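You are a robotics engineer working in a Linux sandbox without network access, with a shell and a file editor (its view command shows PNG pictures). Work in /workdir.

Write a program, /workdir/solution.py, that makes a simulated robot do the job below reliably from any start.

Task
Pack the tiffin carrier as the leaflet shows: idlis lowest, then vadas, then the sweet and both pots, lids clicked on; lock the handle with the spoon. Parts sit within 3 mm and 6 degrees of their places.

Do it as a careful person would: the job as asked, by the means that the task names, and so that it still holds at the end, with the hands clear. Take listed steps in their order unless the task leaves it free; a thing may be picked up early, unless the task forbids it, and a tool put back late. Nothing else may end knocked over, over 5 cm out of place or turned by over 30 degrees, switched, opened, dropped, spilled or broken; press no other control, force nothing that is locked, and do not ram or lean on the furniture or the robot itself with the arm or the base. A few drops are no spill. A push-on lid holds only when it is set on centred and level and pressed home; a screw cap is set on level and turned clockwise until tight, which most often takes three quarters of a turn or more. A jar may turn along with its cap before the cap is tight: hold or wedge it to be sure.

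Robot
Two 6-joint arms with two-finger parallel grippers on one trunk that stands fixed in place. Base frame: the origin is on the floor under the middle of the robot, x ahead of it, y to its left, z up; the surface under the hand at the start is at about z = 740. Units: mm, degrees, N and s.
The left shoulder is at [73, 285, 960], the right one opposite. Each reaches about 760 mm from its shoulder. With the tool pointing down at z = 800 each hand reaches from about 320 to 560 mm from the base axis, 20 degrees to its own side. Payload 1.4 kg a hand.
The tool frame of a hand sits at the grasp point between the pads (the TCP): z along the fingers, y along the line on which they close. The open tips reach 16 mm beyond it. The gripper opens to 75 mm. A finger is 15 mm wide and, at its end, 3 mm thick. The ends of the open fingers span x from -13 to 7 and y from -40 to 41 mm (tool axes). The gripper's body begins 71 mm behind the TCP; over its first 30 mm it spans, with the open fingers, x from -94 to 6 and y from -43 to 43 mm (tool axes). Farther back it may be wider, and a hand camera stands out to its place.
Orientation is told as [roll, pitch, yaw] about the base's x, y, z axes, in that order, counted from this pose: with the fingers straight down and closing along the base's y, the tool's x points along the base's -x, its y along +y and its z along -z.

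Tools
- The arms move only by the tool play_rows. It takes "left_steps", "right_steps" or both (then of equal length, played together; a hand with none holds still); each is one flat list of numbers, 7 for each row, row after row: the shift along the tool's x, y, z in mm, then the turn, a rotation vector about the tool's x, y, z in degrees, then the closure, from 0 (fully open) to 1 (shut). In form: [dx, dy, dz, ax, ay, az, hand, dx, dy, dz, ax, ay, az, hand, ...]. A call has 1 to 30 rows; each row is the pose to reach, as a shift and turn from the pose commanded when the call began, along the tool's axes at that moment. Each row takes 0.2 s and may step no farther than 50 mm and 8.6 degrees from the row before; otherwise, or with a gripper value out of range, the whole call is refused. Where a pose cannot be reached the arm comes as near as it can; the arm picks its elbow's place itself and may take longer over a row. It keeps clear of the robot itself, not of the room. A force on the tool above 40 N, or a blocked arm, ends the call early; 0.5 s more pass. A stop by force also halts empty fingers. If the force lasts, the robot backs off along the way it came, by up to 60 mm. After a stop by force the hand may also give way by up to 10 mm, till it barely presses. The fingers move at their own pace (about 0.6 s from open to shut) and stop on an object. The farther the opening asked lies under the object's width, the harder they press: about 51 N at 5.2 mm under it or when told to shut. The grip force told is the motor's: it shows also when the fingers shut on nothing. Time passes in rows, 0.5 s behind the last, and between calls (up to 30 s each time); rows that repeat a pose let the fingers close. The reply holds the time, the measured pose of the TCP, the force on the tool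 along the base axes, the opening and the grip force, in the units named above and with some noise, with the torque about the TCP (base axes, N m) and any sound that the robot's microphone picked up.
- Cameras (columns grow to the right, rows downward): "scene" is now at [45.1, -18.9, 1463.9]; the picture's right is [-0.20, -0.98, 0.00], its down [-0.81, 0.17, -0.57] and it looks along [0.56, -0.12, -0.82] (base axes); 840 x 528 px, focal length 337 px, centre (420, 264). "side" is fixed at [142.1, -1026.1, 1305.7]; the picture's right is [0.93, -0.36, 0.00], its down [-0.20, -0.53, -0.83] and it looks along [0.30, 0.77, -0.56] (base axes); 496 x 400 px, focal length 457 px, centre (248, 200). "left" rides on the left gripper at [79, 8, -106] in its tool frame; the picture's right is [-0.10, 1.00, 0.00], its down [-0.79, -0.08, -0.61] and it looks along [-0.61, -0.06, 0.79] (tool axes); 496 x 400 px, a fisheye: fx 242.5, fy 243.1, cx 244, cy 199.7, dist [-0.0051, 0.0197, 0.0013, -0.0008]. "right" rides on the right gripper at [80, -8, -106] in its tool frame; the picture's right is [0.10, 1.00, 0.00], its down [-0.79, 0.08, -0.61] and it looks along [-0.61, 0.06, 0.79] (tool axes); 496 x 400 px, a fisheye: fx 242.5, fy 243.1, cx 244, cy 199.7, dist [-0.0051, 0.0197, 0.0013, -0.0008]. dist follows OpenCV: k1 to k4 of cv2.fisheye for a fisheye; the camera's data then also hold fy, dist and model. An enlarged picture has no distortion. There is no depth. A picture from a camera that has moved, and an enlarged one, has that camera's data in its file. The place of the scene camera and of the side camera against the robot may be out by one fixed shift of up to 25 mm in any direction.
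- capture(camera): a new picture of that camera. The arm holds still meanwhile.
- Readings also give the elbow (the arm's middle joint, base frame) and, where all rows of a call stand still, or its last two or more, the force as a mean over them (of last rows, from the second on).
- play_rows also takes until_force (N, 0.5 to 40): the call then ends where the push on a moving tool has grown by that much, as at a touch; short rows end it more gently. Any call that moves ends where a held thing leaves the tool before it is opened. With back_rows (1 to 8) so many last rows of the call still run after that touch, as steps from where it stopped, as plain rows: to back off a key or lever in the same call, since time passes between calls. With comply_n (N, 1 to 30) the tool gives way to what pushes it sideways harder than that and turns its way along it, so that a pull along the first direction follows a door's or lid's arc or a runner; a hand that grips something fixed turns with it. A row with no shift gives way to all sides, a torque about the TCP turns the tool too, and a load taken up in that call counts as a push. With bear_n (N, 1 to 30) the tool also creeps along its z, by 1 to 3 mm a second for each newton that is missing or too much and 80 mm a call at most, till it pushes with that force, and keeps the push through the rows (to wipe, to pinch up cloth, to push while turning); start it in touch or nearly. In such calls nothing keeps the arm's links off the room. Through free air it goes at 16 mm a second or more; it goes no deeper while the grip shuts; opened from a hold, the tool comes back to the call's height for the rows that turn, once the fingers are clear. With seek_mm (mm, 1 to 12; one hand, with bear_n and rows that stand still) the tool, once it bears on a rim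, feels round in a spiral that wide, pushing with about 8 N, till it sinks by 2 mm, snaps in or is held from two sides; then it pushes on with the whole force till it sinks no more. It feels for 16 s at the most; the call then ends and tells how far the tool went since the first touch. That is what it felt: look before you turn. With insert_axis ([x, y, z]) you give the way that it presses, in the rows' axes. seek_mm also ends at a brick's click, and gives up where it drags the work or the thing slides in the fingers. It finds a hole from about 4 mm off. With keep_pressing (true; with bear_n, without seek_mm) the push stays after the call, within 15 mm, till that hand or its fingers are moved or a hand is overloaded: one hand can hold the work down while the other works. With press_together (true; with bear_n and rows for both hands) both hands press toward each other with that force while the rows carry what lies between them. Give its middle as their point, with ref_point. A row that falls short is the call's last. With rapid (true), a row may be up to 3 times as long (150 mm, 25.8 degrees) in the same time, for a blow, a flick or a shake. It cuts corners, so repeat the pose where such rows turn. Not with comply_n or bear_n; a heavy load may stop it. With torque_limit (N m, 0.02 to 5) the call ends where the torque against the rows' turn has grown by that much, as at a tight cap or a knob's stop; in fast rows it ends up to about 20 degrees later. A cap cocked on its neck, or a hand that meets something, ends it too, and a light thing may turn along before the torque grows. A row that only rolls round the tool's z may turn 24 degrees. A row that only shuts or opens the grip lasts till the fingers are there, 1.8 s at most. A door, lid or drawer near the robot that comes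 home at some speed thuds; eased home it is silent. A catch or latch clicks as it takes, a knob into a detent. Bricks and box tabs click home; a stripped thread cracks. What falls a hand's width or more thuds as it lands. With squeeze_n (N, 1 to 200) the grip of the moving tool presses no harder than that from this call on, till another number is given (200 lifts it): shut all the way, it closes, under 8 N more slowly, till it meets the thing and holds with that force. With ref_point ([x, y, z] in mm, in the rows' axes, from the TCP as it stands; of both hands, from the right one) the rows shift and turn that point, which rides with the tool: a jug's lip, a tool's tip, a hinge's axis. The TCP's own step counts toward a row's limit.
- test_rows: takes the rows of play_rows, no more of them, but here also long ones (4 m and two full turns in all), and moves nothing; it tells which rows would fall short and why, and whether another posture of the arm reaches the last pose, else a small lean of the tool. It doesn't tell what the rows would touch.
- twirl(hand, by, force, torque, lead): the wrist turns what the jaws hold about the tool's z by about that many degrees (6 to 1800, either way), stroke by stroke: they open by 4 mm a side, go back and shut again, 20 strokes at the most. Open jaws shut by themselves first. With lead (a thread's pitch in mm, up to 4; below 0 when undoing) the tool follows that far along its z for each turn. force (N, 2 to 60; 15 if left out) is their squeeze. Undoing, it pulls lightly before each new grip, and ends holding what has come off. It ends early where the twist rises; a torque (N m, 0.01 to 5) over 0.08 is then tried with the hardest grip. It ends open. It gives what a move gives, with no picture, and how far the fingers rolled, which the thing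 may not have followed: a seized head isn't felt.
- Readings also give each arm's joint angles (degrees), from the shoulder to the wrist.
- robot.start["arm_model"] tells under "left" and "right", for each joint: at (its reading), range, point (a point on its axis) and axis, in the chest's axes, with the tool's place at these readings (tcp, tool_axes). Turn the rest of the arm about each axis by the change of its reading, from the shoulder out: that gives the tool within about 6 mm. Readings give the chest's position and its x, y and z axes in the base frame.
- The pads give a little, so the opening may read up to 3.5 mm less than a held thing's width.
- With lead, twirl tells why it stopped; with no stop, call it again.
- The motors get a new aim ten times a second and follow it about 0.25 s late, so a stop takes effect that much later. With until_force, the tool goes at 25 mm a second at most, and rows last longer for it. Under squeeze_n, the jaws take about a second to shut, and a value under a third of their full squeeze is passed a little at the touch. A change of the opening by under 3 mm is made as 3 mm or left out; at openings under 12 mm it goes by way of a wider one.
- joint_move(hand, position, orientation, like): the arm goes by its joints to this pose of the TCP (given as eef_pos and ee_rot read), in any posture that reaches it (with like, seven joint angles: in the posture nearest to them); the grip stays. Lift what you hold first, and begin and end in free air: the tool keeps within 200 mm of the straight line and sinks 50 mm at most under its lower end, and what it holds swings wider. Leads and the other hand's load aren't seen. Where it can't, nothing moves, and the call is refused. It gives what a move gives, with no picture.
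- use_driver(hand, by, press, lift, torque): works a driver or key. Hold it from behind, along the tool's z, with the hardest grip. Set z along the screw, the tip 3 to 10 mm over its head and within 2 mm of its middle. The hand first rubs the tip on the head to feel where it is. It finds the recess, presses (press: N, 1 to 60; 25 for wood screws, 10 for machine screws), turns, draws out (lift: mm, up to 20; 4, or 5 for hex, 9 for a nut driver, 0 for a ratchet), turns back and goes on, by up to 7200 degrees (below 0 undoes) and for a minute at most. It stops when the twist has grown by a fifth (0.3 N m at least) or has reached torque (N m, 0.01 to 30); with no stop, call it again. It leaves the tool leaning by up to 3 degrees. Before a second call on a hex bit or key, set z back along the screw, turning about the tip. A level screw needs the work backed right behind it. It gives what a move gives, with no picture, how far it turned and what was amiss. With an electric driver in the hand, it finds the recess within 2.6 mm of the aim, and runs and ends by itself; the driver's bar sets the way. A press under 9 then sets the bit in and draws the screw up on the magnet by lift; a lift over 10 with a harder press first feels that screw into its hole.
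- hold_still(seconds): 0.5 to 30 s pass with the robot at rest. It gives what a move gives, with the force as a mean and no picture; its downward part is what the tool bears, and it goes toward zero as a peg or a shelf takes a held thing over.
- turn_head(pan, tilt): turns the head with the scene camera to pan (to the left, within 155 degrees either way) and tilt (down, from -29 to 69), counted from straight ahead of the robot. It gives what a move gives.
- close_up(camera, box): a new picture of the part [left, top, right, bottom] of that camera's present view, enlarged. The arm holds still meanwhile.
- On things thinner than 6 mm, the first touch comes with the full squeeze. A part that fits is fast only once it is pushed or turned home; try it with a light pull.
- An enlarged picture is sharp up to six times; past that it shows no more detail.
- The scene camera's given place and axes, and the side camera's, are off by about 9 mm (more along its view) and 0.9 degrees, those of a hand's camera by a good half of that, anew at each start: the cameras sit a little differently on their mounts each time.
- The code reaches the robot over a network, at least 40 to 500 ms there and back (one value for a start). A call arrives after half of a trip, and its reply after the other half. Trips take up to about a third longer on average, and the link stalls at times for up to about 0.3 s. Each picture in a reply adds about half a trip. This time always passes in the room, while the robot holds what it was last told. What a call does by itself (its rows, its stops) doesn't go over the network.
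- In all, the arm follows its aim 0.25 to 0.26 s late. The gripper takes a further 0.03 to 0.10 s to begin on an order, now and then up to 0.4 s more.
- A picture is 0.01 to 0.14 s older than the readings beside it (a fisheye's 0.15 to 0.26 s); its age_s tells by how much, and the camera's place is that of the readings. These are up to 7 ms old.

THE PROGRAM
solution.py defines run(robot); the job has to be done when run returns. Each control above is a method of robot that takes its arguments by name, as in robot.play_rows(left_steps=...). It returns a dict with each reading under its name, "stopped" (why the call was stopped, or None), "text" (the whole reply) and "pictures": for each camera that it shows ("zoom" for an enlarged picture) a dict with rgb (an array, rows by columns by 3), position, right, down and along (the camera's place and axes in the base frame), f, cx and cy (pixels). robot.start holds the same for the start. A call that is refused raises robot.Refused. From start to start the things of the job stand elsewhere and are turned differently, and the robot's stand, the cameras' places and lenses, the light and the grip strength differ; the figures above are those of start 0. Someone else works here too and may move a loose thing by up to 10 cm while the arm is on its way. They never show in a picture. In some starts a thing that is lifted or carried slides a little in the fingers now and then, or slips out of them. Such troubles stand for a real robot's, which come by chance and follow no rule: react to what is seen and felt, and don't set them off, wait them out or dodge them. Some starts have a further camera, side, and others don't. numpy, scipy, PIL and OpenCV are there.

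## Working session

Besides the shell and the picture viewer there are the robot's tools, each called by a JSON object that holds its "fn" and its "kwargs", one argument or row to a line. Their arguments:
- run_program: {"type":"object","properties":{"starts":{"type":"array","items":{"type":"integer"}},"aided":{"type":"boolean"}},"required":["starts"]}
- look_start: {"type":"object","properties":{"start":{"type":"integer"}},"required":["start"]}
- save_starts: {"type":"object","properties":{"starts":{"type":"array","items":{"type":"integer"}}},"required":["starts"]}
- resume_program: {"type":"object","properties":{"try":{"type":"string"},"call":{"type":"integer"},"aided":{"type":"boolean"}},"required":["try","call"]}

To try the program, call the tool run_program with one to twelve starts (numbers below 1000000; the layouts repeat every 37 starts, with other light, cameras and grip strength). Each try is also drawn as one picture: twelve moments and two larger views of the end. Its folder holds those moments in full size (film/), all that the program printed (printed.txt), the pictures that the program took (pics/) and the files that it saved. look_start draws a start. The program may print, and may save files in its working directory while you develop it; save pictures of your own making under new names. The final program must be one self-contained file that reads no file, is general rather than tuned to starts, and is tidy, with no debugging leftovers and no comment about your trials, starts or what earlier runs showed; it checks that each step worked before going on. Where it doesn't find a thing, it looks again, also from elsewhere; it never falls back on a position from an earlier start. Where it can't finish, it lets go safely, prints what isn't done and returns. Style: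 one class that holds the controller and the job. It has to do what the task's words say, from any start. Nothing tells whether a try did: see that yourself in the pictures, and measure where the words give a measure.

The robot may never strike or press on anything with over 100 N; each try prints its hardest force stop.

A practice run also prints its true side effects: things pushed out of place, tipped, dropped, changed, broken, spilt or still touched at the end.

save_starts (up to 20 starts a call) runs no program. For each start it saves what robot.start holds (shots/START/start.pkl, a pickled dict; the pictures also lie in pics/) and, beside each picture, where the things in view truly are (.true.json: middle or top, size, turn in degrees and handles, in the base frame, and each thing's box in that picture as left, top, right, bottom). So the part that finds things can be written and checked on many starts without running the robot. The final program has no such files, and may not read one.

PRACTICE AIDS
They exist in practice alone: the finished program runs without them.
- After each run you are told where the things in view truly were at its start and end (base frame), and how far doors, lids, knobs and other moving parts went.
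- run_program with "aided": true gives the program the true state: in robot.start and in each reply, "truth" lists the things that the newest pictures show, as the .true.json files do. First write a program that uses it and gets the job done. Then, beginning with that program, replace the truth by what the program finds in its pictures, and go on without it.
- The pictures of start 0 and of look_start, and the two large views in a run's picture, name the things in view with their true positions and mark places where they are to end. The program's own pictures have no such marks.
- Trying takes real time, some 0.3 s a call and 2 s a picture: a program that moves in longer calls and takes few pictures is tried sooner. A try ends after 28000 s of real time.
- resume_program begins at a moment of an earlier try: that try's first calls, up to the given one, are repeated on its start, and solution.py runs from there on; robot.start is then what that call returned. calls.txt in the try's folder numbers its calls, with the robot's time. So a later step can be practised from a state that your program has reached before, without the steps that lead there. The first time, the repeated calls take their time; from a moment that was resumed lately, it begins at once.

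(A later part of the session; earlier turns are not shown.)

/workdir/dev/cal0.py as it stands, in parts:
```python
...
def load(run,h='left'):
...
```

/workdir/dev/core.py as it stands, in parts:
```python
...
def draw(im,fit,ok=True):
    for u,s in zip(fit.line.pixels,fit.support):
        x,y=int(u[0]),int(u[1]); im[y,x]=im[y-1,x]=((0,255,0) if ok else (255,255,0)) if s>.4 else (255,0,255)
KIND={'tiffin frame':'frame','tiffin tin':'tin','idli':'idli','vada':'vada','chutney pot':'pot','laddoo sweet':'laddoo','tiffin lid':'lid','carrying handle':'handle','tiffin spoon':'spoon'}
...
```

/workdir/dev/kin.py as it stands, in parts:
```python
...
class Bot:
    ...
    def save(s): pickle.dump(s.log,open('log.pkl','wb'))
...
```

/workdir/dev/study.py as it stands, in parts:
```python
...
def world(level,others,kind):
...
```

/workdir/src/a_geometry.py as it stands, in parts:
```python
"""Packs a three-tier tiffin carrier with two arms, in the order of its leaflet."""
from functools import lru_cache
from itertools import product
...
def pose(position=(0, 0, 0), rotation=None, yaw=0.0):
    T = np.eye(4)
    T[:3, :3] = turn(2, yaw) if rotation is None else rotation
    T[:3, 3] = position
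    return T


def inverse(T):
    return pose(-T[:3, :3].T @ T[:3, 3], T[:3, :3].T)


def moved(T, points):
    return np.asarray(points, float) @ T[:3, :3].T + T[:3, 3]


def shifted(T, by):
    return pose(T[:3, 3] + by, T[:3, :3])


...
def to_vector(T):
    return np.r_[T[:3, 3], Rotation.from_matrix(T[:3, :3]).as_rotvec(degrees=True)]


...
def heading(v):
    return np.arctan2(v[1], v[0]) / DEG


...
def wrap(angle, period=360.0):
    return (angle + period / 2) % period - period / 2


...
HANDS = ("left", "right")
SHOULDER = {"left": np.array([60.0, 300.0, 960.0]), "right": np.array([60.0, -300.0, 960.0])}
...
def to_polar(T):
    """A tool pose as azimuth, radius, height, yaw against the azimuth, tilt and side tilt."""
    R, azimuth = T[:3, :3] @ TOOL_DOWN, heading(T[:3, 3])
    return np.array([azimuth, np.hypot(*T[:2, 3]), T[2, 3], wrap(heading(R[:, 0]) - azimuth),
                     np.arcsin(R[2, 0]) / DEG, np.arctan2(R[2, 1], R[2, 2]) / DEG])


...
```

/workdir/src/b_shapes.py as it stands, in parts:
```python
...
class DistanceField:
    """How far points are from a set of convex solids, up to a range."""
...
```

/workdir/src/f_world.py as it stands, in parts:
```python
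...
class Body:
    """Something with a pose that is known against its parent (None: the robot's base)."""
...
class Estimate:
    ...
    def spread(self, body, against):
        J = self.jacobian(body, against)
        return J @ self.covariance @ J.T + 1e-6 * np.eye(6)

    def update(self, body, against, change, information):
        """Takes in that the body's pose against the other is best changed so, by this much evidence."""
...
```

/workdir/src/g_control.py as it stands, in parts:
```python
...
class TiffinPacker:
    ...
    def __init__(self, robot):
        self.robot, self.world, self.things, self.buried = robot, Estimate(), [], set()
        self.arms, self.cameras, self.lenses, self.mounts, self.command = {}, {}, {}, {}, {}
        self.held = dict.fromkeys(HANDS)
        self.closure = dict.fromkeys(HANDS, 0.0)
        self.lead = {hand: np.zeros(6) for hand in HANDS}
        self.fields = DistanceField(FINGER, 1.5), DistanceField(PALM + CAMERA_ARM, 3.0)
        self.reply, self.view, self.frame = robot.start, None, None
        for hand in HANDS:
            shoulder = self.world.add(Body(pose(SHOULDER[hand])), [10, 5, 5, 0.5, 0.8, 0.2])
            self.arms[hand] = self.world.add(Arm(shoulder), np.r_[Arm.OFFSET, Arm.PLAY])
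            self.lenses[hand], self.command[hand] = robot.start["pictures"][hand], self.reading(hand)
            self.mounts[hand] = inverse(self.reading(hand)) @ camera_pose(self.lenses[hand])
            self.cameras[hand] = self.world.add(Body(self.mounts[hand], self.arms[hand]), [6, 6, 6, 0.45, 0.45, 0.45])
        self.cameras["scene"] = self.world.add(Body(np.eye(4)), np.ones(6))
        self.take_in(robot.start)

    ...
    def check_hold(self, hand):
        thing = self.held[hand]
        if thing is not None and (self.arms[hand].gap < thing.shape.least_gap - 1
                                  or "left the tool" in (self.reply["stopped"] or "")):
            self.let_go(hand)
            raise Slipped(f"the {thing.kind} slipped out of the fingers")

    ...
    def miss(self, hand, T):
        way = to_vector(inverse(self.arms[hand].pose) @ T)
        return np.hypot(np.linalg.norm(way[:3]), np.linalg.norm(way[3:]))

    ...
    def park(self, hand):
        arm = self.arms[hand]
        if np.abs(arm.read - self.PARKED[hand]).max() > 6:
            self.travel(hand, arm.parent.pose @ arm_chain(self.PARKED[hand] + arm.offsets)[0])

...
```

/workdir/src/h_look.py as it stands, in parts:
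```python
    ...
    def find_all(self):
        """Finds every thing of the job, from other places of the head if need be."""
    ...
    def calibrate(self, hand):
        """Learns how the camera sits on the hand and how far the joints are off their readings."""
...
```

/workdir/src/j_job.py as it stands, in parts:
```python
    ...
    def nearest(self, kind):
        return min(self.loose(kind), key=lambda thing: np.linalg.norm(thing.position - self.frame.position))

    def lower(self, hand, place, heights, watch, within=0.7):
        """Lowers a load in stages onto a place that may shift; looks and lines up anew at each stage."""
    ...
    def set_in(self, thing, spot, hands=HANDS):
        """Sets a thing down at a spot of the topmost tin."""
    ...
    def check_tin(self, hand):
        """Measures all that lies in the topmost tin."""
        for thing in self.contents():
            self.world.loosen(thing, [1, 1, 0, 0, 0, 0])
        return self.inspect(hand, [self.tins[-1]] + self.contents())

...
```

```bash
cd /workdir; cat src/i_carry.py src/j_job.py; cat dev/core.py dev/mock.py
```

```text
    # ------------------------------------------------------------ choosing grips and places

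    def hover(self, thing, grip):
        """How far above a grip the fingertips are well clear of the thing."""
        return min(thing.shape.height, 60 + grip[2, 3]) - moved(grip, [0, 0, 16])[2] + 24

    def opening(self, thing):
        """How wide the fingers go round a thing; in a tin there is little room."""
        return thing.shape.opening if thing.parent is None or thing.kind == "tin" else thing.shape.width + 8

    def best_of(self, hand, thing, grip, poses, points, rises, gap):
        """Of these poses of a thing, the one in which a grip has most room: that room and the pose."""
        best = (-5.0, None)
        for T in sorted(poses, key=lambda T: abs(wrap(heading(-(T @ grip)[:, 0]) - heading(T[:3, 3] - SHOULDER[hand])))):
            own = moved(T, thing.shape.skin[::3]) if thing.shape.height > 45 else None
            room = self.room_along(hand, [raised(T @ grip, rises[0])], gap, points, own, best[0])
            if room > best[0]:
                room = min(room, self.room_along(hand, [raised(T @ grip, rise) for rise in rises[1:]], gap, points,
                                                 None, best[0]))
            if room > best[0]:
                best = (room, T)
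            if room > 14:
                break
        return best

    def ways_to_take(self, thing, ways, at=None):
        """Rates hands and grips for a thing as it lies, or as it would lie at another pose."""
        at = thing.pose if at is None else at
        points, rated = self.things_skin([thing], at[:3, 3]), []
        for way in ways:
            rise = self.hover(thing, way.grip)
            room, T = self.best_of(way.hand, thing, way.grip, [at @ S for S in turns_of(thing.shape)],
                                   points, (0, rise, rise / 2), self.opening(thing))
            if T is not None:
                rated.append(SimpleNamespace(**{**vars(way), "take_room": room, "symmetry": inverse(at) @ T}))
        return rated

    def ways_to_put(self, thing, ways, place, rise):
        """Rates hands and grips for setting a thing down at a place, coming from this high above."""
        points, rated = self.things_skin([thing], place[:3, 3]), []
        for way in ways:
            room, T = self.best_of(way.hand, thing, way.grip, [place @ S for S in turns_of(thing.shape)],
                                   points, (0, rise, rise / 3, 2 * rise / 3), thing.shape.width + 6)
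            if T is not None:
                rated.append(SimpleNamespace(**{**vars(way), "put_room": room, "place": T}))
        return rated

    @staticmethod
    def merit(way):
        """Room counts most; then an upright hand, whose camera sees more."""
        return (min(way.take_room, 8) + min(way.put_room, 12) + 0.1 * min(way.take_room, way.put_room, 20)
                - 0.03 * abs(lean(way.grip) - 160))

    def all_ways(self, thing, hands=HANDS):
        return [SimpleNamespace(hand=hand, grip=grip) for hand in hands for grip in thing.shape.grips]

    def spots(self, thing, keep_free=()):
        """Free places on the table for a thing, those with most room round them and nearest the middle first."""
        shape, space = thing.shape, self.view.space([other for other in self.things if other is not thing])
        spine = np.outer(np.linspace(-1, 1, 7), [shape.footprint[:, 0].max() - shape.breadth, 0, 0])
        options = []
        for x, y, yaw in product(range(260, 640, 20), range(-520, 420, 20), range(0, shape.period or 1, 30)):
            T = pose((x, y, TABLE), yaw=yaw)
            if space(T[:3, 3])[0] < shape.breadth + 18:
                continue
            room = min([space(moved(T, spine)).min() - shape.breadth] + [
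                np.linalg.norm((moved(T, spine) - centre)[:, :2], axis=1).min() - radius - shape.breadth
                for centre, radius in keep_free])
            if room > 18:
                options.append((min(room, 45) - 0.08 * np.linalg.norm(T[:3, 3] - thing.position), T))
        return [T for _, T in sorted(options, key=lambda option: -option[0])]

    def move_aside(self, thing, wanted=None, keep_free=()):
        """Moves a thing to a free spot, from which one of the wanted ways can take it."""
        ways = sorted(self.ways_to_take(thing, self.all_ways(thing)), key=lambda way: -way.take_room)
        if not ways or ways[0].take_room < 2:
            return self.pull_nearer(thing)
        ways = [way for way in ways if way.take_room >= min(8, 0.7 * ways[0].take_room)]
        ways = ways[::1 + len(ways) // 10]
        for spot in self.spots(thing, keep_free)[:600]:
            if wanted and not any(way.take_room > 8 for way in self.ways_to_take(thing, wanted[:4], spot)):
                continue
            way = max(self.ways_to_put(thing, ways, spot, 40), key=self.merit, default=None)
            if way is not None and way.put_room > 8:
                if self.take(thing, way):
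                    self.put_on_table(way.hand, way.place)
                return None
        raise Trouble(f"no free spot for the {thing.kind}")

    def fetch(self, thing, place, rise, hands=HANDS, grips=None):
        """Takes a thing up in a grip that suits its place, by way of the table if need be; returns that way."""
        for _ in range(6):
            ways = self.all_ways(thing, hands) if grips is None else [
                SimpleNamespace(hand=hand, grip=grip) for hand in hands for grip in grips]
            ways = sorted(self.ways_to_put(thing, ways, place(), rise), key=lambda way: -way.put_room)
            if not ways or ways[0].put_room < 1:
                raise Trouble(f"no grip suits the {thing.kind}'s place")
            ways = [way for way in ways if way.put_room >= min(9, ways[0].put_room - 2.5)]
            way = max(self.ways_to_take(thing, ways), default=None,
                      key=self.merit)
            if way is None or way.take_room < 3:
                self.move_aside(thing, ways)
            elif self.take(thing, way):
                way.turned = inverse(place()) @ way.place
                way.turned = pose(yaw=round(heading(way.turned[:, 0]) / 10) * 10)
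                return way
        raise Trouble(f"could not take up the {thing.kind}")

    # ------------------------------------------------------------ taking and putting

    def take(self, thing, way):
        """Grips a thing and lifts it; returns False, knowing anew where it lies, if that did not work."""
        hand, arm, shape = way.hand, self.arms[way.hand], thing.shape
        self.make_way(hand)
        self.world.rename(thing, way.symmetry)
        planned, rise = thing.pose @ way.grip, self.hover(thing, way.grip)
        self.travel(hand, raised(planned, rise))
        self.set_gap(hand, self.opening(thing))
        for height in (rise, rise, min(rise, 18)):
            if height < rise or self.miss(hand, raised(thing.pose @ way.grip, height)) > 6:
                self.reach(hand, raised(thing.pose @ way.grip, height), within=1.5)
            if not self.look_at(hand, thing) and height == rise:
                self.find_again(thing)
                return False
            if height == rise and np.linalg.norm((thing.pose @ way.grip - planned)[:3, 3]) > 14:
                return False
        self.reach(hand, thing.pose @ way.grip, step=5)
        self.set_gap(hand, 0, squeeze_n=shape.squeeze)
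        if not shape.least_gap < arm.gap < shape.width + 5:
            self.set_gap(hand, self.opening(thing))
            self.glide(hand, raised(arm.pose, rise))
            self.world.loosen(thing, [6, 6, 0.2, 0.1, 0.1, 6])
            return False
        self.world.attach(thing, arm)
        self.held[hand] = thing
        self.world.loosen(thing, [1, 1, 0.6, 1.5, 1.5, 1.5])
        self.glide(hand, raised(arm.pose, 30), step=6)
        return self.look_at(hand, thing)

    def tool_for(self, hand, place):
        """Where the tool has to be for its load to be at a place."""
        return place @ inverse(self.held[hand].local)

    def release(self, hand, rise, extra=6.0):
        """Opens the fingers a little and draws the hand straight up."""
        arm = self.arms[hand]
        self.let_go(hand)
        self.set_gap(hand, arm.gap + extra)
        self.glide(hand, raised(arm.pose, 12), step=3)
        self.glide(hand, raised(arm.pose, rise - 12), step=8)

    def put_on_table(self, hand, place):
        thing = self.held[hand]
        self.travel(hand, raised(self.tool_for(hand, place), 35))
        self.look_at(hand, thing)
        self.reach(hand, raised(self.tool_for(hand, place), 6), within=1.5)
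        self.glide(hand, raised(self.tool_for(hand, place), -2), step=2)
        self.release(hand, self.hover(thing, inverse(thing.local)), 16)
        self.world.loosen(thing, [2, 2, 3, 3, 3, 2])
        self.stand(thing)
        if not self.look_at(hand, thing):
            self.find_again(thing)

    def pull_nearer(self, thing):
        raise Trouble(f"the {thing.kind} is out of reach")

    # ------------------------------------------------------------ the job: frame and tins

    def work_zones(self, spot):
        """Circles on the table that must stay free round the frame: its own, and that of the leaning hand."""
        return [(spot[:3, 3], 66.0), (moved(spot, [0, -135, 0]), 35.0)]

    def frame_spot(self):
        """Where both arms can work on the frame, and the things that are in the way there."""
        duties = [("left", grip(BACK + [0, 0, height], (2, 13.5), 90, 32)) for height in (20, 130)]
        duties += [("right", grip(np.array([0, y, 250]), (-8, -7), 180, 32)) for y in (-57, 57)]
        duties += [("right", grip(np.array([x, 0, SPOON_SEAT]), (4, 15), 180, 40)) for x in (75, 235)]
        others = [thing for thing in self.things if thing is not self.frame]
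        spaces = [self.view.space([thing], edge=False) for thing in others]
        edge, options = self.view.space([]), []
        for x, y, yaw in product(range(380, 581, 10), range(-180, 121, 10), (0, -12, 12, -24, 24)):
            spot = pose((x, y, TABLE), yaw=heading([x, y] - SHOULDER["left"][:2]) - 90 + yaw)
            margin = min(self.clearance(hand, spot @ T, 30, np.zeros((0, 3))) for hand, T in duties) / 3
            if margin < 4 or edge(spot[:3, 3])[0] < 80:
                continue
            (centre, radius), (side, side_radius) = self.work_zones(spot)
            gaps = [min(space(centre)[0] - radius, space(side)[0] - side_radius if thing.shape.height > 26 else self.FREE)
                    for thing, space in zip(others, spaces)]
            in_way = [thing for thing, gap in zip(others, gaps) if gap < 12]
            if all(thing.shape.grips and thing.kind not in ("idli", "vada") for thing in in_way):
                room = min(gap for gap in gaps if gap >= 12)
                options.append((min(margin, 9) + 0.2 * min(room, 40) - 7 * len(in_way) - 0.15 * abs(yaw), spot, in_way))
        if not options:
            raise Trouble("no place for the frame within reach of both arms")
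        return max(options, key=lambda option: option[0])[1:]

    def set_up_frame(self):
        for _ in range(8):
            spot, in_way = self.frame_spot()
            if in_way:
                self.move_aside(in_way[0], keep_free=self.work_zones(spot))
                continue
            way = self.fetch(self.frame, lambda: spot, 30)
            self.put_on_table(way.hand, way.place)
            if np.linalg.norm(self.frame.position - spot[:3, 3]) < 10:
                self.world.rename(self.frame, way.turned)
                return
        raise Trouble("could not set the frame in its place")

    def nearest(self, kind):
        return min(self.loose(kind), key=lambda thing: np.linalg.norm(thing.position - self.frame.position))

    def lower(self, hand, place, heights, watch, within=0.7):
        """Lowers a load in stages onto a place that may shift; looks and lines up anew at each stage."""
        for height in heights:
            goal = lambda: raised(self.tool_for(hand, place()), height)
            self.reach(hand, goal(), 1.5, step=5, tries=3)
            for _ in range(3):
                watch()
                miss = self.miss(hand, goal())
                self.settle(hand, goal(), within)
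                if miss < 2:
                    break
            if self.arms[hand].position[2] - goal()[2, 3] > 3:
                return False
        return True

    def seat(self, hand, place, depth=3.0):
        """Sets the load down from just above its place; returns how far above that it came to rest."""
        goal = self.tool_for(hand, place)
        self.glide(hand, raised(goal, -depth), step=1.5)
        return self.arms[hand].position[2] - goal[2, 3]

    def nudged(self):
        """Allows for the frame having slid a little under a touch."""
        self.world.loosen(self.frame, [1.2, 1.2, 0, 0, 0, 0.8])

    def stack_tin(self, level):
        tin, frame = self.nearest("tin"), self.frame
        floor = BASE_FLOOR + level * TIN_PITCH
        over = UPRIGHT_TOP - floor
        way = self.fetch(tin, lambda: raised(frame.pose, floor), over + 20)
        hand, place = way.hand, lambda: raised(frame.pose, floor) @ way.turned

        def watch():
            self.look(hand, [tin, frame])
            self.look(hand, [tin, frame], moved(tin.pose, 20 * UP), 100)

        self.travel(hand, raised(self.tool_for(hand, place()), over + 22))
        for _ in range(3):
            if self.lower(hand, place, (over + 20, over + 5, over - 22, over - 48, 12), watch):
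                break
            self.nudged()
        else:
            raise Trouble("the tin does not go down the uprights")
        self.note("seat", self.seat(hand, place()))
        self.release(hand, 50, 14)
        self.nudged()
        self.world.attach(tin, frame)
        self.world.rename(tin, way.turned)
        self.world.loosen(tin, [1, 1, 2, 1.5, 1.5, 1])
        self.inspect(hand, [tin, frame])
        self.note("tin in frame", to_vector(tin.local))
        self.world.constrain(tin, frame, pose(floor * UP), [1, 1, 0.3, 0.3, 0.3, 1.5])
        self.buried |= {thing for thing in self.things if thing.parent in self.tins} | set(self.tins)
        self.tins.append(tin)

    def inspect(self, hand, things):
        """Looks into the topmost tin from above; returns the things that were found."""
        centre = moved((things[0] if things[0].kind == "tin" else self.tins[-1]).pose, 25 * UP)
        azimuth = heading(centre - SHOULDER[hand])
        T = self.viewpoint(hand, centre, [aimed(azimuth, tilt)[:, 2] for tilt in (10, 22, 34)], (170, 200, 230, 270))
        if T is None:
            raise Trouble("no place to look into the tin from")
        self.travel(hand, T)
        return self.look(hand, things, centre, 85)

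    # ------------------------------------------------------------ the job: what goes into the tins

    def set_in(self, thing, spot, hands=HANDS):
        """Sets a thing down at a spot of the topmost tin."""
        tin = self.tins[-1]
        way = self.fetch(thing, lambda: tin.pose @ pose(spot), 65, hands)
        hand, place = way.hand, lambda: tin.pose @ pose(spot) @ way.turned
        self.travel(hand, raised(self.tool_for(hand, place()), 62))
        watch = lambda: self.look(hand, [tin, thing] + self.contents(), moved(tin.pose, 45 * UP), 85)
        self.lower(hand, place, (60, 22), watch)
        self.reach(hand, raised(self.tool_for(hand, place()), 5), 0.7, step=3)
        self.note("seat", self.seat(hand, place(), 1.0))
        self.release(hand, 55)
        self.world.attach(thing, tin)
        self.world.loosen(thing, [1.5, 1.5, 2, 3, 3, 1])
        self.rest_on(thing, tin, TIN_FLOOR)
        self.nudged()
        return hand

    def contents(self):
        return [thing for thing in self.things if thing.parent is self.tins[-1]]

    def check_tin(self, hand):
        """Measures all that lies in the topmost tin."""
        for thing in self.contents():
            self.world.loosen(thing, [1, 1, 0, 0, 0, 0])
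        return self.inspect(hand, [self.tins[-1]] + self.contents())

    def pusher(self, piece, way, yaw, tilt, side):
        """The pose in which the shut fingertips touch a round piece so as to push it this way."""
        R, shape = aimed(yaw, tilt, side), piece.shape
        tips = FINGERTIPS @ R.T
        lift = 8 - tips[:, 2].min()
        rings = shape.skin[::32]
        ahead = tips @ way + np.interp(tips[:, 2] + lift, rings[:, 2], rings[:, 0], right=-self.FREE)
        touch = tips[ahead > ahead.max() - 0.4].mean(0)
        touch += way * (ahead.max() - touch @ way)
        return pose(piece.position + [-touch[0], -touch[1], lift], R)

    def push(self, hand, piece, spot):
        """Slides a piece toward a spot of its tin with the shut fingers; a long way only in part."""
        tin = self.tins[-1]
        aim = lambda: (moved(tin.pose, spot) - piece.position) * [1, 1, 0]
        way, length = unit(aim()), np.linalg.norm(aim())
        length = length if length < 12 else 0.6 * length
        points, best = self.things_skin([piece], piece.position), (0.0, None)
        for facing, tilts in ((180, (36, 41, 46)), (0, (20, 35, 45)), (90, (0, 20, 35)), (-90, (0, 20, 35))):
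            for off, tilt, side in product((0, -10, 10, -20, 20), tilts, (0, -7, 7)):
                angles = heading(way) + facing + off, tilt, side
                T = self.pusher(piece, way, *angles)
                stroke = [shifted(T, way * length), shifted(T, -3 * way), raised(T, 25), raised(T, 55)]
                room = min(self.room_along(hand, stroke, 0, points, floor=best[0]), 8) - 0.03 * abs(off)
                best = max(best, (room, angles), key=lambda option: option[0])
        self.note("push", aim(), best)
        if best[0] < 0.5:
            return False
        start = lambda: shifted(self.pusher(piece, way, *best[1]), -3 * way)
        self.set_gap(hand, 0, squeeze_n=10)
        self.travel(hand, raised(start(), 55))
        self.look(hand, [tin], moved(tin.pose, 45 * UP), 85)
        self.reach(hand, raised(start(), 12), 1.0)
        self.reach(hand, start(), 0.8, step=3)
        end = shifted(start(), (3 + length) * way)
        self.glide(hand, end, step=1.5)
        self.settle(hand, end, 0.7, 2)
        self.glide(hand, raised(shifted(end, -3 * way), 4), step=2)
        self.glide(hand, raised(shifted(end, -3 * way), 50))
        self.world.rename(piece, pose(inverse(piece.pose)[:3, :3] @ (length * way)))
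        self.world.loosen(piece, np.array([1, 1, 0, 0, 0, 0]) * (1 + 0.15 * length))
        self.nudged()
        return True

    def put_cake(self, kind, start, spot):
        """The fingers have no room beside the front places: a cake is set down behind and pushed there."""
        cake = self.nearest(kind)
        hand = self.set_in(cake, start, ("left",))
        for _ in range(7):
            self.check_tin(hand)
            self.note("cake off", cake.local[:3, 3] - spot)
            if np.linalg.norm((cake.local[:3, 3] - spot)[:2]) < 1.6 or not self.push(hand, cake, spot):
                break

    def note(self, *words):
        pass

    def pack(self):
        self.tins = []
        for hand in HANDS:
            self.park(hand)
        self.find_all()
        for hand in HANDS:
            self.calibrate(hand)
        self.set_up_frame()
        for level, kind in enumerate(("idli", "vada")):
            self.stack_tin(level)
            for start, spot in (((-12.6, 15, TIN_FLOOR), FRONT_LEFT), ((12.6, 15, TIN_FLOOR), FRONT_RIGHT), (BACK, BACK)):
                self.put_cake(kind, start, spot)
        self.stack_tin(2)
        for kind, spot in (("laddoo", BACK), ("pot", FRONT_LEFT), ("pot", FRONT_RIGHT)):
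            self.check_tin(self.set_in(self.nearest(kind), spot))
import os; os.environ["OPENBLAS_NUM_THREADS"]="1"
import pickle, json, glob, time, sys
_src=''.join(open(f).read() for f in sorted(glob.glob('/workdir/src/*.py'))); _f=f'/tmp/all_{hash(_src)%1000 if 0 else 0}.py'; open(_f,'w').write(_src); exec(compile(_src,_f,'exec'))
np.set_printoptions(precision=2,suppress=True,linewidth=200)
from PIL import Image, ImageDraw
def grid(ims,out='/tmp/m.png',cols=4,scale=1.,labels=None):
    ims=[Image.fromarray(np.clip(i,0,255).astype(np.uint8)) for i in ims]
    if scale!=1: ims=[i.resize((int(i.width*scale),int(i.height*scale)),Image.LANCZOS) for i in ims]
    w=max(i.width for i in ims); h=max(i.height for i in ims); rows=(len(ims)+cols-1)//cols
    M=Image.new('RGB',(w*min(cols,len(ims)),h*rows))
    for k,i in enumerate(ims):
        if labels is not None: ImageDraw.Draw(i).text((3,3),str(labels[k]),fill=(255,255,0))
        M.paste(i,((k%cols)*w,(k//cols)*h))
    M.save(out)
def draw(im,fit,ok=True):
    for u,s in zip(fit.line.pixels,fit.support):
        x,y=int(u[0]),int(u[1]); im[y,x]=im[y-1,x]=((0,255,0) if ok else (255,255,0)) if s>.4 else (255,0,255)
KIND={'tiffin frame':'frame','tiffin tin':'tin','idli':'idli','vada':'vada','chutney pot':'pot','laddoo sweet':'laddoo','tiffin lid':'lid','carrying handle':'handle','tiffin spoon':'spoon'}
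def survey_data():
    out={}
    for d in glob.glob('/workdir/runs/013_start*')+glob.glob('/workdir/runs/009_start*'):
        L=pickle.load(open(d+'/log.pkl','rb')); P=[e for e in L if e['kind']=='pic' and e['h']=='scene']
        out[int(d.split('start')[1])]=([e['pic'] for e in P],P[0]['truth'] or L[0]['r']['truth'])
    return dict(sorted(out.items()))
# perfect robot, no pictures: tests the planning alone
exec(open('/workdir/dev/core.py').read())
class Mock(TiffinPacker):
    def __init__(s,n,verbose):
        class R: start=pickle.load(open(f'/workdir/shots/{n}/start.pkl','rb'))
        super().__init__(R); s.n=n; s.v=verbose; s.log=[]; s.rows=0
    def play(s,hand,path,**o):
        q=s.joints(hand,path[-1]); s.rows+=len(path)
        m=min(joint_margin(s.joints(hand,T)) for T in path)
        if m<0: s.log.append(f'LIMIT{m:.0f}')
        s.arms[hand].read=q; s.arms[hand].correct(); return True
    def set_gap(s,hand,gap,**o): s.arms[hand].gap=max(gap,s.w if 'squeeze_n' in o else 0); s.w=0
    def look(s,c,things,*a,**k): return things
    def look_at(s,*a,**k): return True
    def calibrate(s,h): pass
    def take(s,thing,way):
        sg=s.set_gap
        def f(hand,gap,**o): s.w=thing.shape.width; sg(hand,gap,**o)
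        s.set_gap=f; P=to_polar(way.grip)
        s.log.append(f"{thing.kind}:{way.hand[0]}{P[4]:.0f}/{P[5]:.0f}({way.take_room:.0f},{way.put_room:.0f})")
        r=super().take(thing,way); del s.set_gap; return r
    def put_on_table(s,hand,place): s.log.append(f'>[{place[0,3]:.0f},{place[1,3]:.0f},{heading(place[:,0]):.0f}]'); super().put_on_table(hand,place)
    def note(s,*a):
        if a[0]=='push': s.log.append(f'p{a[2][0]:.0f}')
    def find_all(s):
        L,top=pickle.load(open(f'/workdir/dev/layout{s.n}.pkl','rb'))
        s.view=PlanView.__new__(PlanView); s.view.top=top
        for k,T in L: s.things.append(s.world.add(Body(T,kind=k),np.ones(6)*.1))
        s.frame=s.loose('frame')[0]
if __name__=='__main__':
    import traceback
    for n in map(int,sys.argv[1:]):
        J=Mock(n,True); t0=time.time(); J.w=0
        try: J.pack()
        except Trouble as e: J.log.append('TROUBLE '+str(e)+' @'+'/'.join(f.name for f in traceback.extract_tb(e.__traceback__)[2:]))
        print(n,f'{time.time()-t0:.0f}s rows',J.rows,' '.join(J.log),flush=True)
```

View /workdir/dev/leaflet.png

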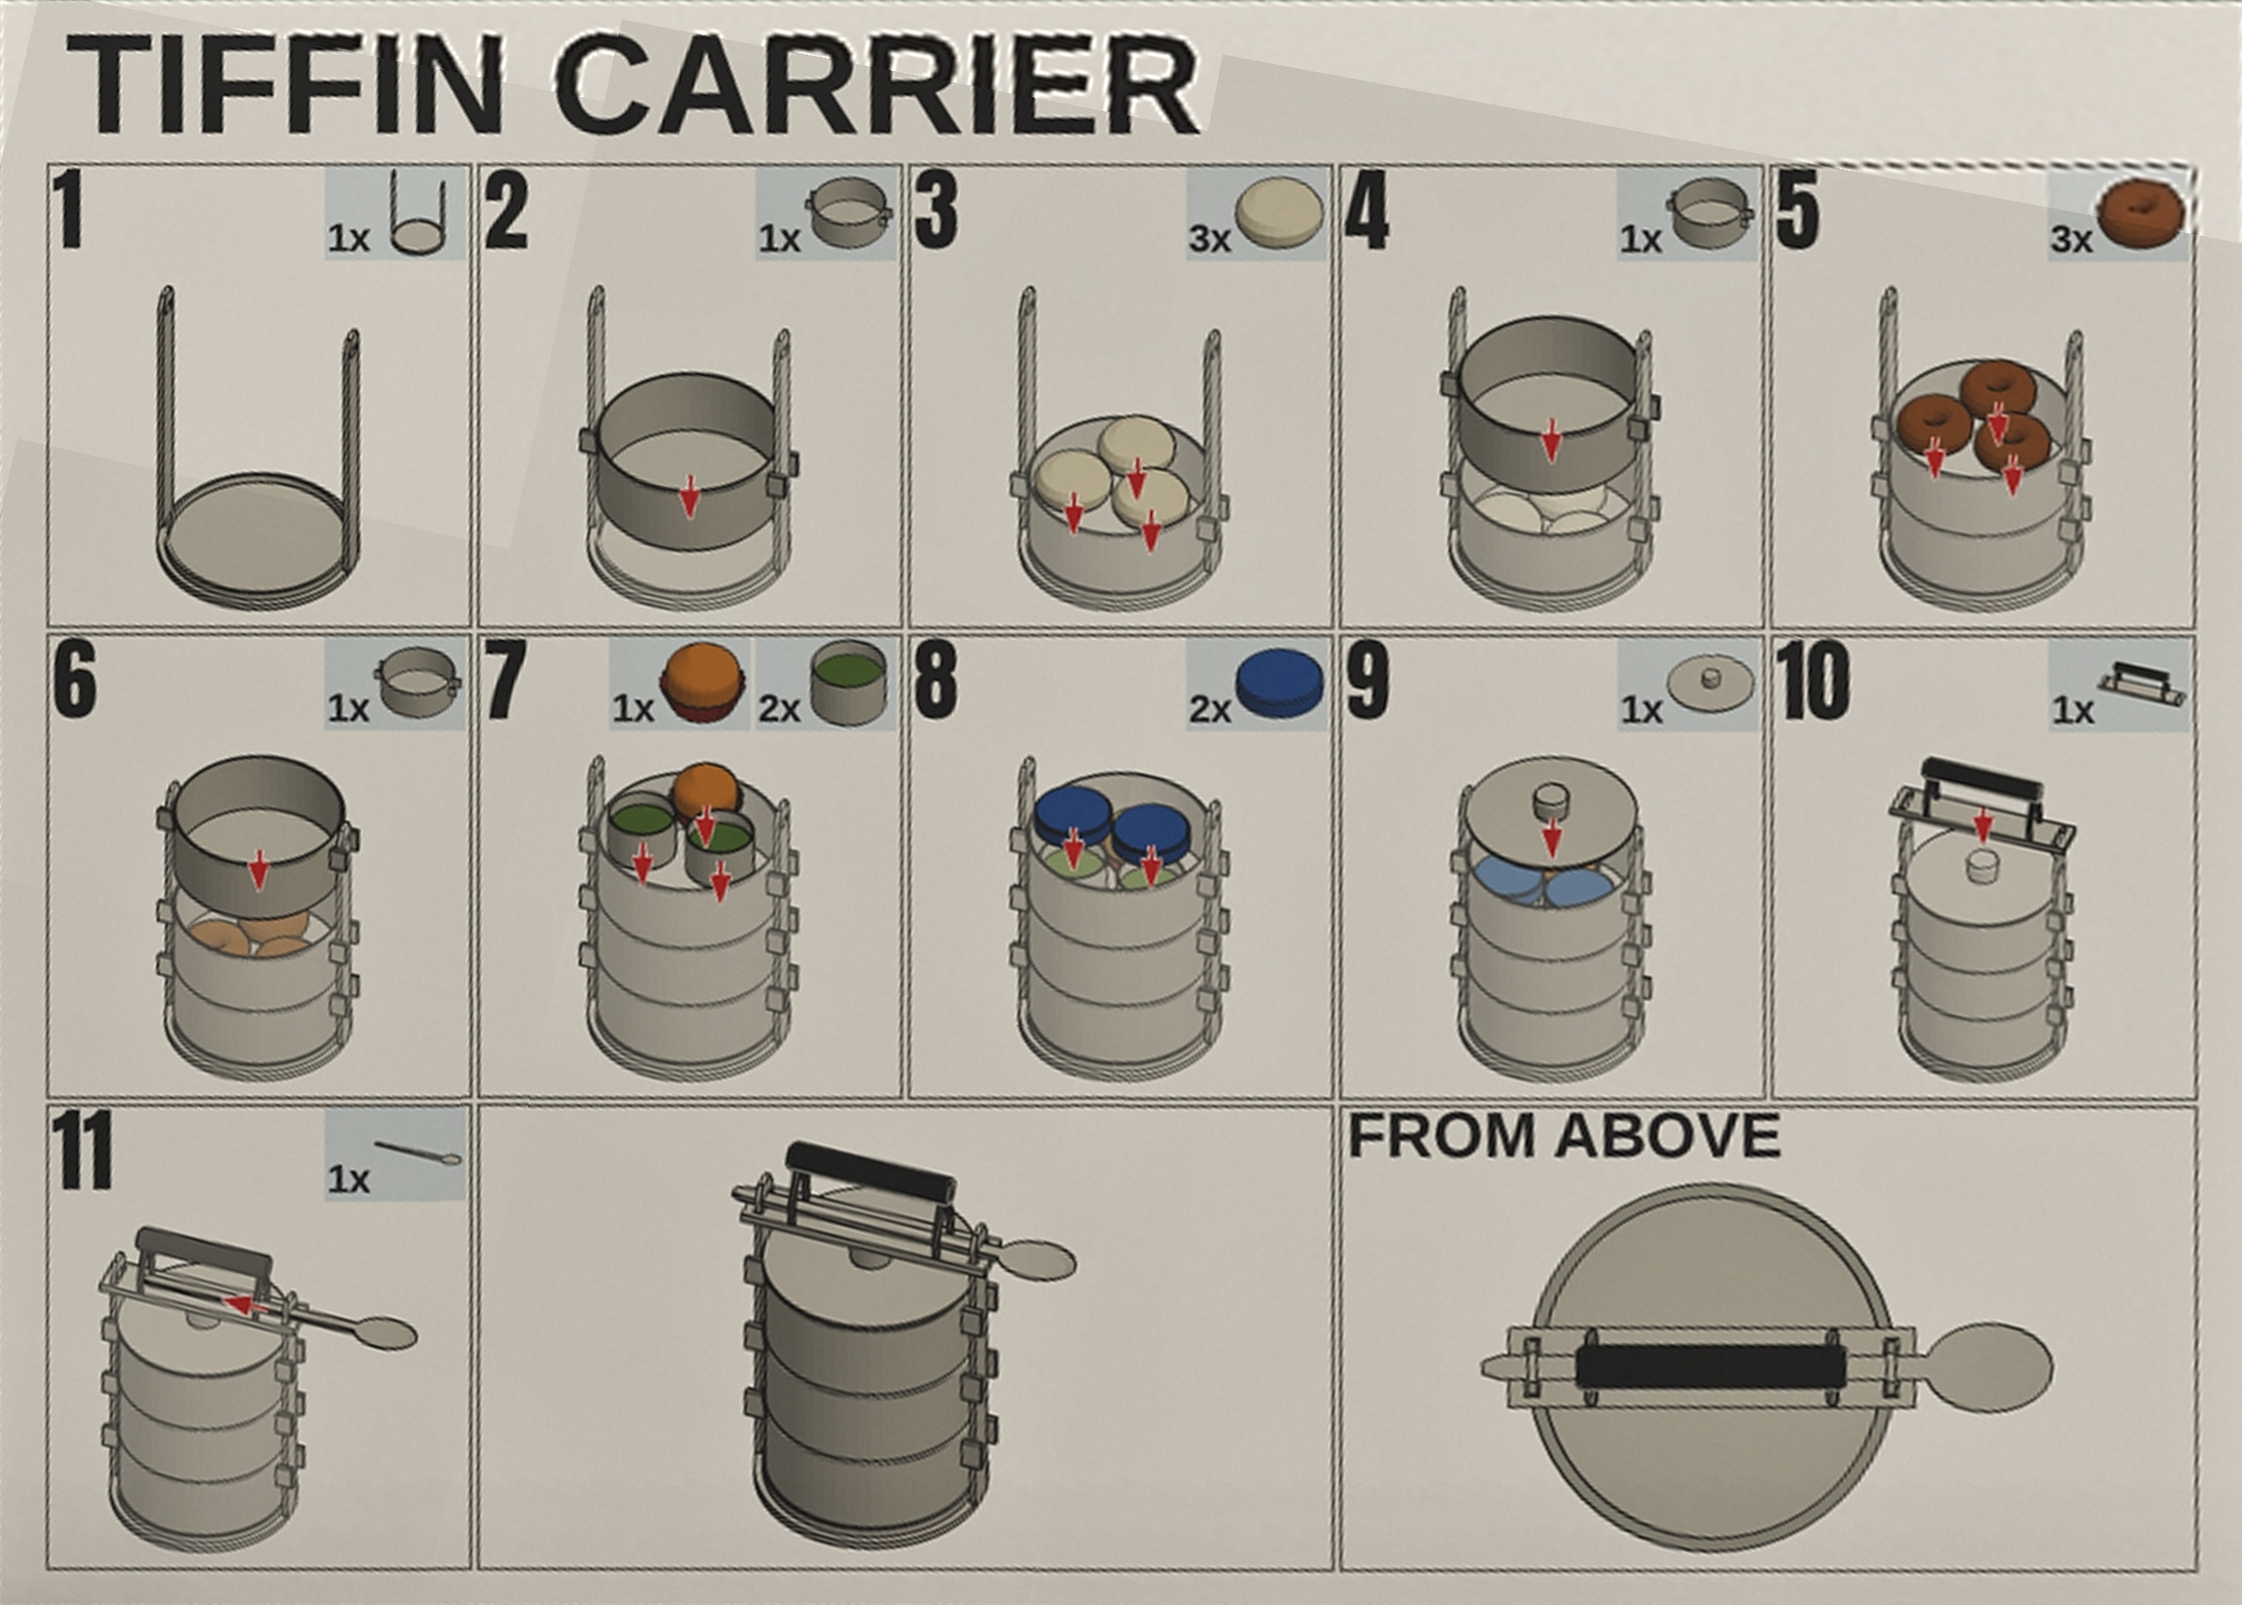

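View /workdir/start0/pics/000_scene.png

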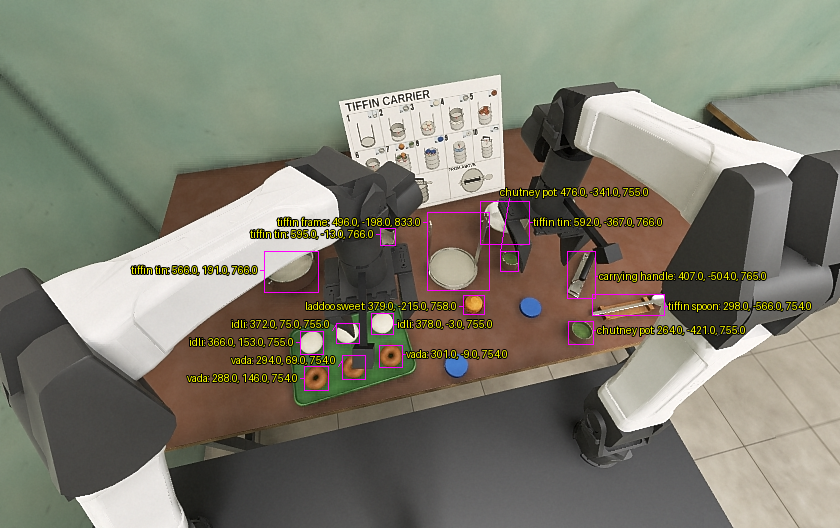

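```bash
cd /workdir; ls runs dev; ls runs/013_start0 | head; cat solution.py | head -60; python -c "
import json;d=json.load(open('shots/0/pics/000_scene.true.json')) if 0 else None"; ls shots/0 shots/0/pics
```

```text
dev:
__pycache__
batch.py
cal0.py
core.py
core0.py
dim.json
dim2.json
exp009.py
fitfinger.py
fric.py
kin.py
kinfit.py
kinfit2.py
layout0.pkl
layout10.pkl
layout11.pkl
layout13.pkl
layout16.pkl
layout17.pkl
layout18.pkl
layout3.pkl
layout5.pkl
layout7.pkl
layout8.pkl
layout9.pkl
leaf.py
leaflet.png
mock.py
ortho0.py
outl.py
over.py
poses.pkl
replay.py
shapes0.py
show.py
solids0.py
study.py
study2.py
study3.py
study4.py
study5.py
t_plan.py
t_rec.py

runs:
002_start0
003_start0
004_start0
004_start37
005_start3
006_start3
007_start0
008_start1
008_start2
008_start4
008_start6
009_start1
009_start2
009_start4
009_start6
010_start0
011_start0
012_start0
013_start0
013_start10
013_start11
013_start13
013_start16
013_start17
013_start18
013_start3
013_start5
013_start7
013_start8
013_start9
calls.txt
film
film.png
log.pkl
pics
printed.txt
solution.py
import sys; sys.path.insert(0,'/workdir/dev')
from kin import *
def run(robot):
    b=Bot(robot)
    b.log.append(dict(kind='start',r=robot.start))
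    b.jm('left',fk('left',[70,-10,105,70,0,0]))
    b.jm('right',fk('right',[-85,-10,105,70,0,0]))
    b.r=robot.turn_head(pan=-15,tilt=55)
    c=b.cap('scene')
    for x in (380,680):
        for y in (100,-420): zoom(b,'scene',c,[x,y,750],230)
    b.save()
shots/0:
pics
start.pkl

shots/0/pics:
000_left.json
000_left.png
000_left.true.json
000_right.json
000_right.png
000_right.true.json
000_scene.json
000_scene.png
000_scene.true.json
000_side.json
000_side.png
000_side.true.json
```

```bash
cd /workdir; cat > dev/debug.py <<'EOF'
exec(open('/workdir/dev/core.py').read())
import traceback, copyreg
_match=match; LAST=[None]
def match(*a,**k):
    LAST[0]=_match(*a,**k); return LAST[0]
class Counter:
    """counts calls, keeps the newest truth"""
    def __init__(s,robot,n=0): s.r=robot; s.n=n; s.start=robot.start; s.Refused=robot.Refused; s.truth=robot.start.get('truth'); s.t=0; s.pics=0
    def __getattr__(s,name):
        f=getattr(s.r,name)
        def g(**k):
            s.n+=1
            r=f(**k)
            if r.get('truth'): s.truth=r['truth']
            s.t=r.get('time',s.t)
            if r.get('stopped'): print(f'   #{s.n} STOPPED {name}:',r['stopped'])
            for line in r.get('text','').split('\n'):
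                if any(w in line.lower() for w in ('sound','click','thud','heard','left the','slip','slid')): print(f'   #{s.n} TEXT',line[:300])
            return r
        return g
def fmt(a,p=1): return '['+' '.join(f'{x:.{p}f}' for x in np.ravel(a))+']'
class Debug(TiffinPacker):
    def name(s,b):
        if b.kind is None: return 'fingers'
        return b.kind+str([t for t in s.things if t.kind==b.kind].index(b))
    def picture(s,camera,*a,**k):
        lens=super().picture(camera,*a,**k); lens['n']=s.robot.n; lens['over']=np.clip(lens['rgb'].astype(float),0,255).astype(np.uint8).copy(); return lens
    def measure(s,camera,lens,body,shape,screens,*a,**k):
        LAST[0]=None; sp=np.sqrt(np.diag(s.world.spread(body,s.cameras[camera])))
        r=super().measure(camera,lens,body,shape,screens,*a,**k); f=LAST[0]
        if f is None: print(f"      #{lens['n']} {camera} {s.name(body)} none")
        else:
            print(f"      #{lens['n']} {camera} {s.name(body)} {'ok ' if r else 'REJ'} sc {f.score:.2f} sh {f.line.share:.2f} su {f.surprise:.0f} ch {fmt(f.change)} prior {fmt(sp)}")
            if 'over' in lens:
                draw(lens['over'],f,r is not None); os.makedirs('dbg',exist_ok=True)
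                Image.fromarray(lens['over']).save(f"dbg/{lens['n']}.jpg",quality=90)
        return r
    def note(s,*a):
        print(f'   #{s.robot.n} NOTE',*[fmt(x,2) if isinstance(x,np.ndarray) else (f'{x:.2f}' if isinstance(x,float) else x) for x in a],flush=True)
    def settle(s,hand,T,*a,**k):
        n=s.robot.n; m0=s.miss(hand,T); r=super().settle(hand,T,*a,**k)
        if s.robot.n>n: print(f'      #{s.robot.n} settle {hand} {m0:.1f}>{r:.1f} in {s.robot.n-n} off {fmt((T-s.arms[hand].pose)[:3,3])} F {fmt(s.reply[hand+"_wrist_force"])}')
        return r
    def set_gap(s,hand,gap,**o):
        super().set_gap(hand,gap,**o); print(f"      #{s.robot.n} gap {hand} {gap:.0f} {o} -> {s.arms[hand].gap} F {s.reply[hand+'_finger_force']}")
    def take(s,thing,way):
        P=to_polar(way.grip); print(f"  #{s.robot.n} TAKE {s.name(thing)} {way.hand} tilt {P[4]:.0f} side {P[5]:.0f} room {way.take_room:.0f}/{way.put_room:.0f} at {fmt(thing.position,0)}",flush=True)
        r=super().take(thing,way); print(f"  #{s.robot.n} taken {r}"+(f" in hand off {fmt(to_vector(inverse(inverse(way.grip))@thing.local))}" if r else ''),flush=True); return r
    def travel(s,hand,goal):
        n=s.robot.n; super().travel(hand,goal); print(f"      #{s.robot.n} travel {hand} to {fmt(to_polar(shifted(goal,-SHOULDER[hand])),0)} miss {s.miss(hand,goal):.1f}")
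    def report(s,rel=True):
        T=s.robot.truth or []
        f=[t for t in T if t['name']=='tiffin frame']
        for t in s.things:
            c=[x for x in T if KIND.get(x['name'])==t.kind]
            mid=moved(t.pose,[0,0,t.shape.height/2]); d=''
            if c:
                x=min(c,key=lambda x:np.linalg.norm(np.array(x['centre'])-mid)); e=mid-np.array(x['centre'])
                if np.linalg.norm(e)<60: d=fmt(e)+(f" yaw {wrap(heading(t.pose[:,0])-x['yaw'],min(t.shape.period,180)):.1f}" if t.shape.period else '')
            print('     ',s.name(t),fmt(t.position),f'{heading(t.pose[:,0]):.0f}',d)
        for h in HANDS: print('     ',h,'offsets',fmt(s.arms[h].errors[:6]),'shoulder',fmt(to_vector(s.arms[h].parent.local)-np.r_[SHOULDER[h],0,0,0]),'cam',fmt(to_vector(inverse(s.mounts[h])@s.cameras[h].local)))
    def in_frame(s):
        T=s.robot.truth or []; f=[t for t in T if t['name']=='tiffin frame']
        if not f: return
        yaw=heading(s.frame.pose[:,0]); yaw+=wrap(f[0]['yaw']-yaw,180)
        F=inverse(pose(np.r_[f[0]['centre'][:2],TABLE],yaw=yaw))
        print('   TRUE in frame:',' '.join(f"{KIND.get(t['name'],t['name'])}{fmt(moved(F,t['centre']))}y{wrap(t['yaw']-yaw,180):.0f}t{t['tilt']:.0f}" for t in T if np.linalg.norm(moved(F,t['centre'])[:2])<70))
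    def __getstate__(s):
        return {k:v for k,v in s.__dict__.items() if k not in ('robot','fields')}
def _body_state(s): return {k:v for k,v in s.__dict__.items() if k!='shape'}
def _body_set(s,d): s.__dict__.update(d); s.shape=SHAPES.get(s.kind)
Body.__getstate__=_body_state; Body.__setstate__=_body_set
import types
_mod=types.ModuleType('tiffin_dev'); sys.modules['tiffin_dev']=_mod
for _c in (Body,Arm,Estimate,PlanView,Debug): _c.__module__='tiffin_dev'; setattr(_mod,_c.__name__,_c)
def load(path,robot=None):
    n,k,J=pickle.load(open(path,'rb')); J.fields=DistanceField(FINGER,1.5),DistanceField(PALM+CAMERA_ARM,3.0)
    if robot is not None: J.robot=Counter(robot,n)
    return k,J
def debug_run(robot,resume=None,until=99,extra=None):
    first,J=(0,Debug(Counter(robot))) if resume is None else load('/workdir/runs/'+resume,robot)
    t0=time.time()
    try:
        for k,(name,step) in enumerate(J.steps()):
            if k<first: continue
            pickle.dump((J.robot.n,k,J),open(f'ck{k}.pkl','wb'))
            if k>=until: break
            print(f'STEP {k} {name} call {J.robot.n} t {J.robot.t:.0f} real {time.time()-t0:.0f} cpu {time.process_time():.0f}',flush=True)
            J.attempt(step)
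            if k<2: J.report()
            else: J.in_frame()
        print(f'END call {J.robot.n} t {J.robot.t:.0f} real {time.time()-t0:.0f}')
        if extra: extra(J)
    except Exception as e:
        traceback.print_exc(file=sys.stdout); pickle.dump((J.robot.n,-1,J),open('ckfail.pkl','wb'))
EOF
cat > dev/see.py <<'EOF'
import sys,glob,os
from PIL import Image,ImageDraw
d=glob.glob(f'/workdir/runs/{sys.argv[1]}*')[0]; ns=[]
have=sorted(int(os.path.basename(f)[:-4]) for f in glob.glob(d+'/dbg/*.jpg'))
cols=4; sc=1.
for a in sys.argv[2:]:
    if a[0]=='c': cols=int(a[1:])
    elif a[0]=='s': sc=float(a[1:])
    elif '-' in a: lo,hi=map(int,a.split('-')); ns+=[n for n in have if lo<=n<=hi]
    else: ns.append(int(a))
ims=[Image.open(f'{d}/dbg/{n}.jpg') for n in ns]
ims=[i.resize((int(i.width*sc),int(i.height*sc)),Image.LANCZOS) for i in ims]
w=max(i.width for i in ims);h=max(i.height for i in ims);cols=min(cols,len(ims))
M=Image.new('RGB',(w*cols,h*((len(ims)+cols-1)//cols)))
for k,(n,i) in enumerate(zip(ns,ims)):
    ImageDraw.Draw(i).text((3,3),str(n),fill=(255,255,0)); M.paste(i,((k%cols)*w,(k//cols)*h))
M.save('/tmp/m.png'); print(ns)
EOF
python - <<'EOF'
import re
p='/workdir/src/j_job.py'; s=open(p).read()
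i=s.index('    def pack(self):')
s=s[:i]+'''    def get_ready(self):
        for hand in HANDS:
            self.park(hand)
        self.find_all()

    def put_pot(self, kind, spot):
        self.check_tin(self.set_in(self.nearest(kind), spot))

    def steps(self):
        """The job in the leaflet's order: what each step is called, and the step."""
        steps = [("finding the parts", self.get_ready),
                 ("checking the hands", lambda: [self.calibrate(hand) for hand in HANDS]),
                 ("the frame", self.set_up_frame)]
        for level, kind in enumerate(("idli", "vada")):
            steps.append((f"the tin for the {kind}s", partial(self.stack_tin, level)))
            for start, spot in (((-12.6, 15, TIN_FLOOR), FRONT_LEFT), ((12.6, 15, TIN_FLOOR), FRONT_RIGHT), (BACK, BACK)):
                steps.append((f"one {kind}", partial(self.put_cake, kind, start, spot)))
        steps.append(("the top tin", partial(self.stack_tin, 2)))
        for kind, spot in (("laddoo", BACK), ("pot", FRONT_LEFT), ("pot", FRONT_RIGHT)):
            steps.append((f"one {kind}", partial(self.put_pot, kind, spot)))
        return steps

    def attempt(self, step):
        step()

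    def pack(self):
        for _, step in self.steps():
            self.attempt(step)
'''
open(p,'w').write(s)
p='/workdir/src/a_geometry.py'; s=open(p).read()
s=s.replace('from functools import lru_cache','from functools import partial'); open(p,'w').write(s)
p='/workdir/src/g_control.py'; s=open(p).read()
s=s.replace('self.reply, self.view, self.frame = robot.start, None, None','self.reply, self.view, self.frame, self.tins = robot.start, None, None, []'); open(p,'w').write(s)
EOF
cat > solution.py <<'EOF'
exec(open('/workdir/dev/debug.py').read())
def run(robot): debug_run(robot,until=3)
EOF
python -c "exec(open('solution.py').read())"; grep -n lru_cache src/*.py
```

```text
(no output)
```

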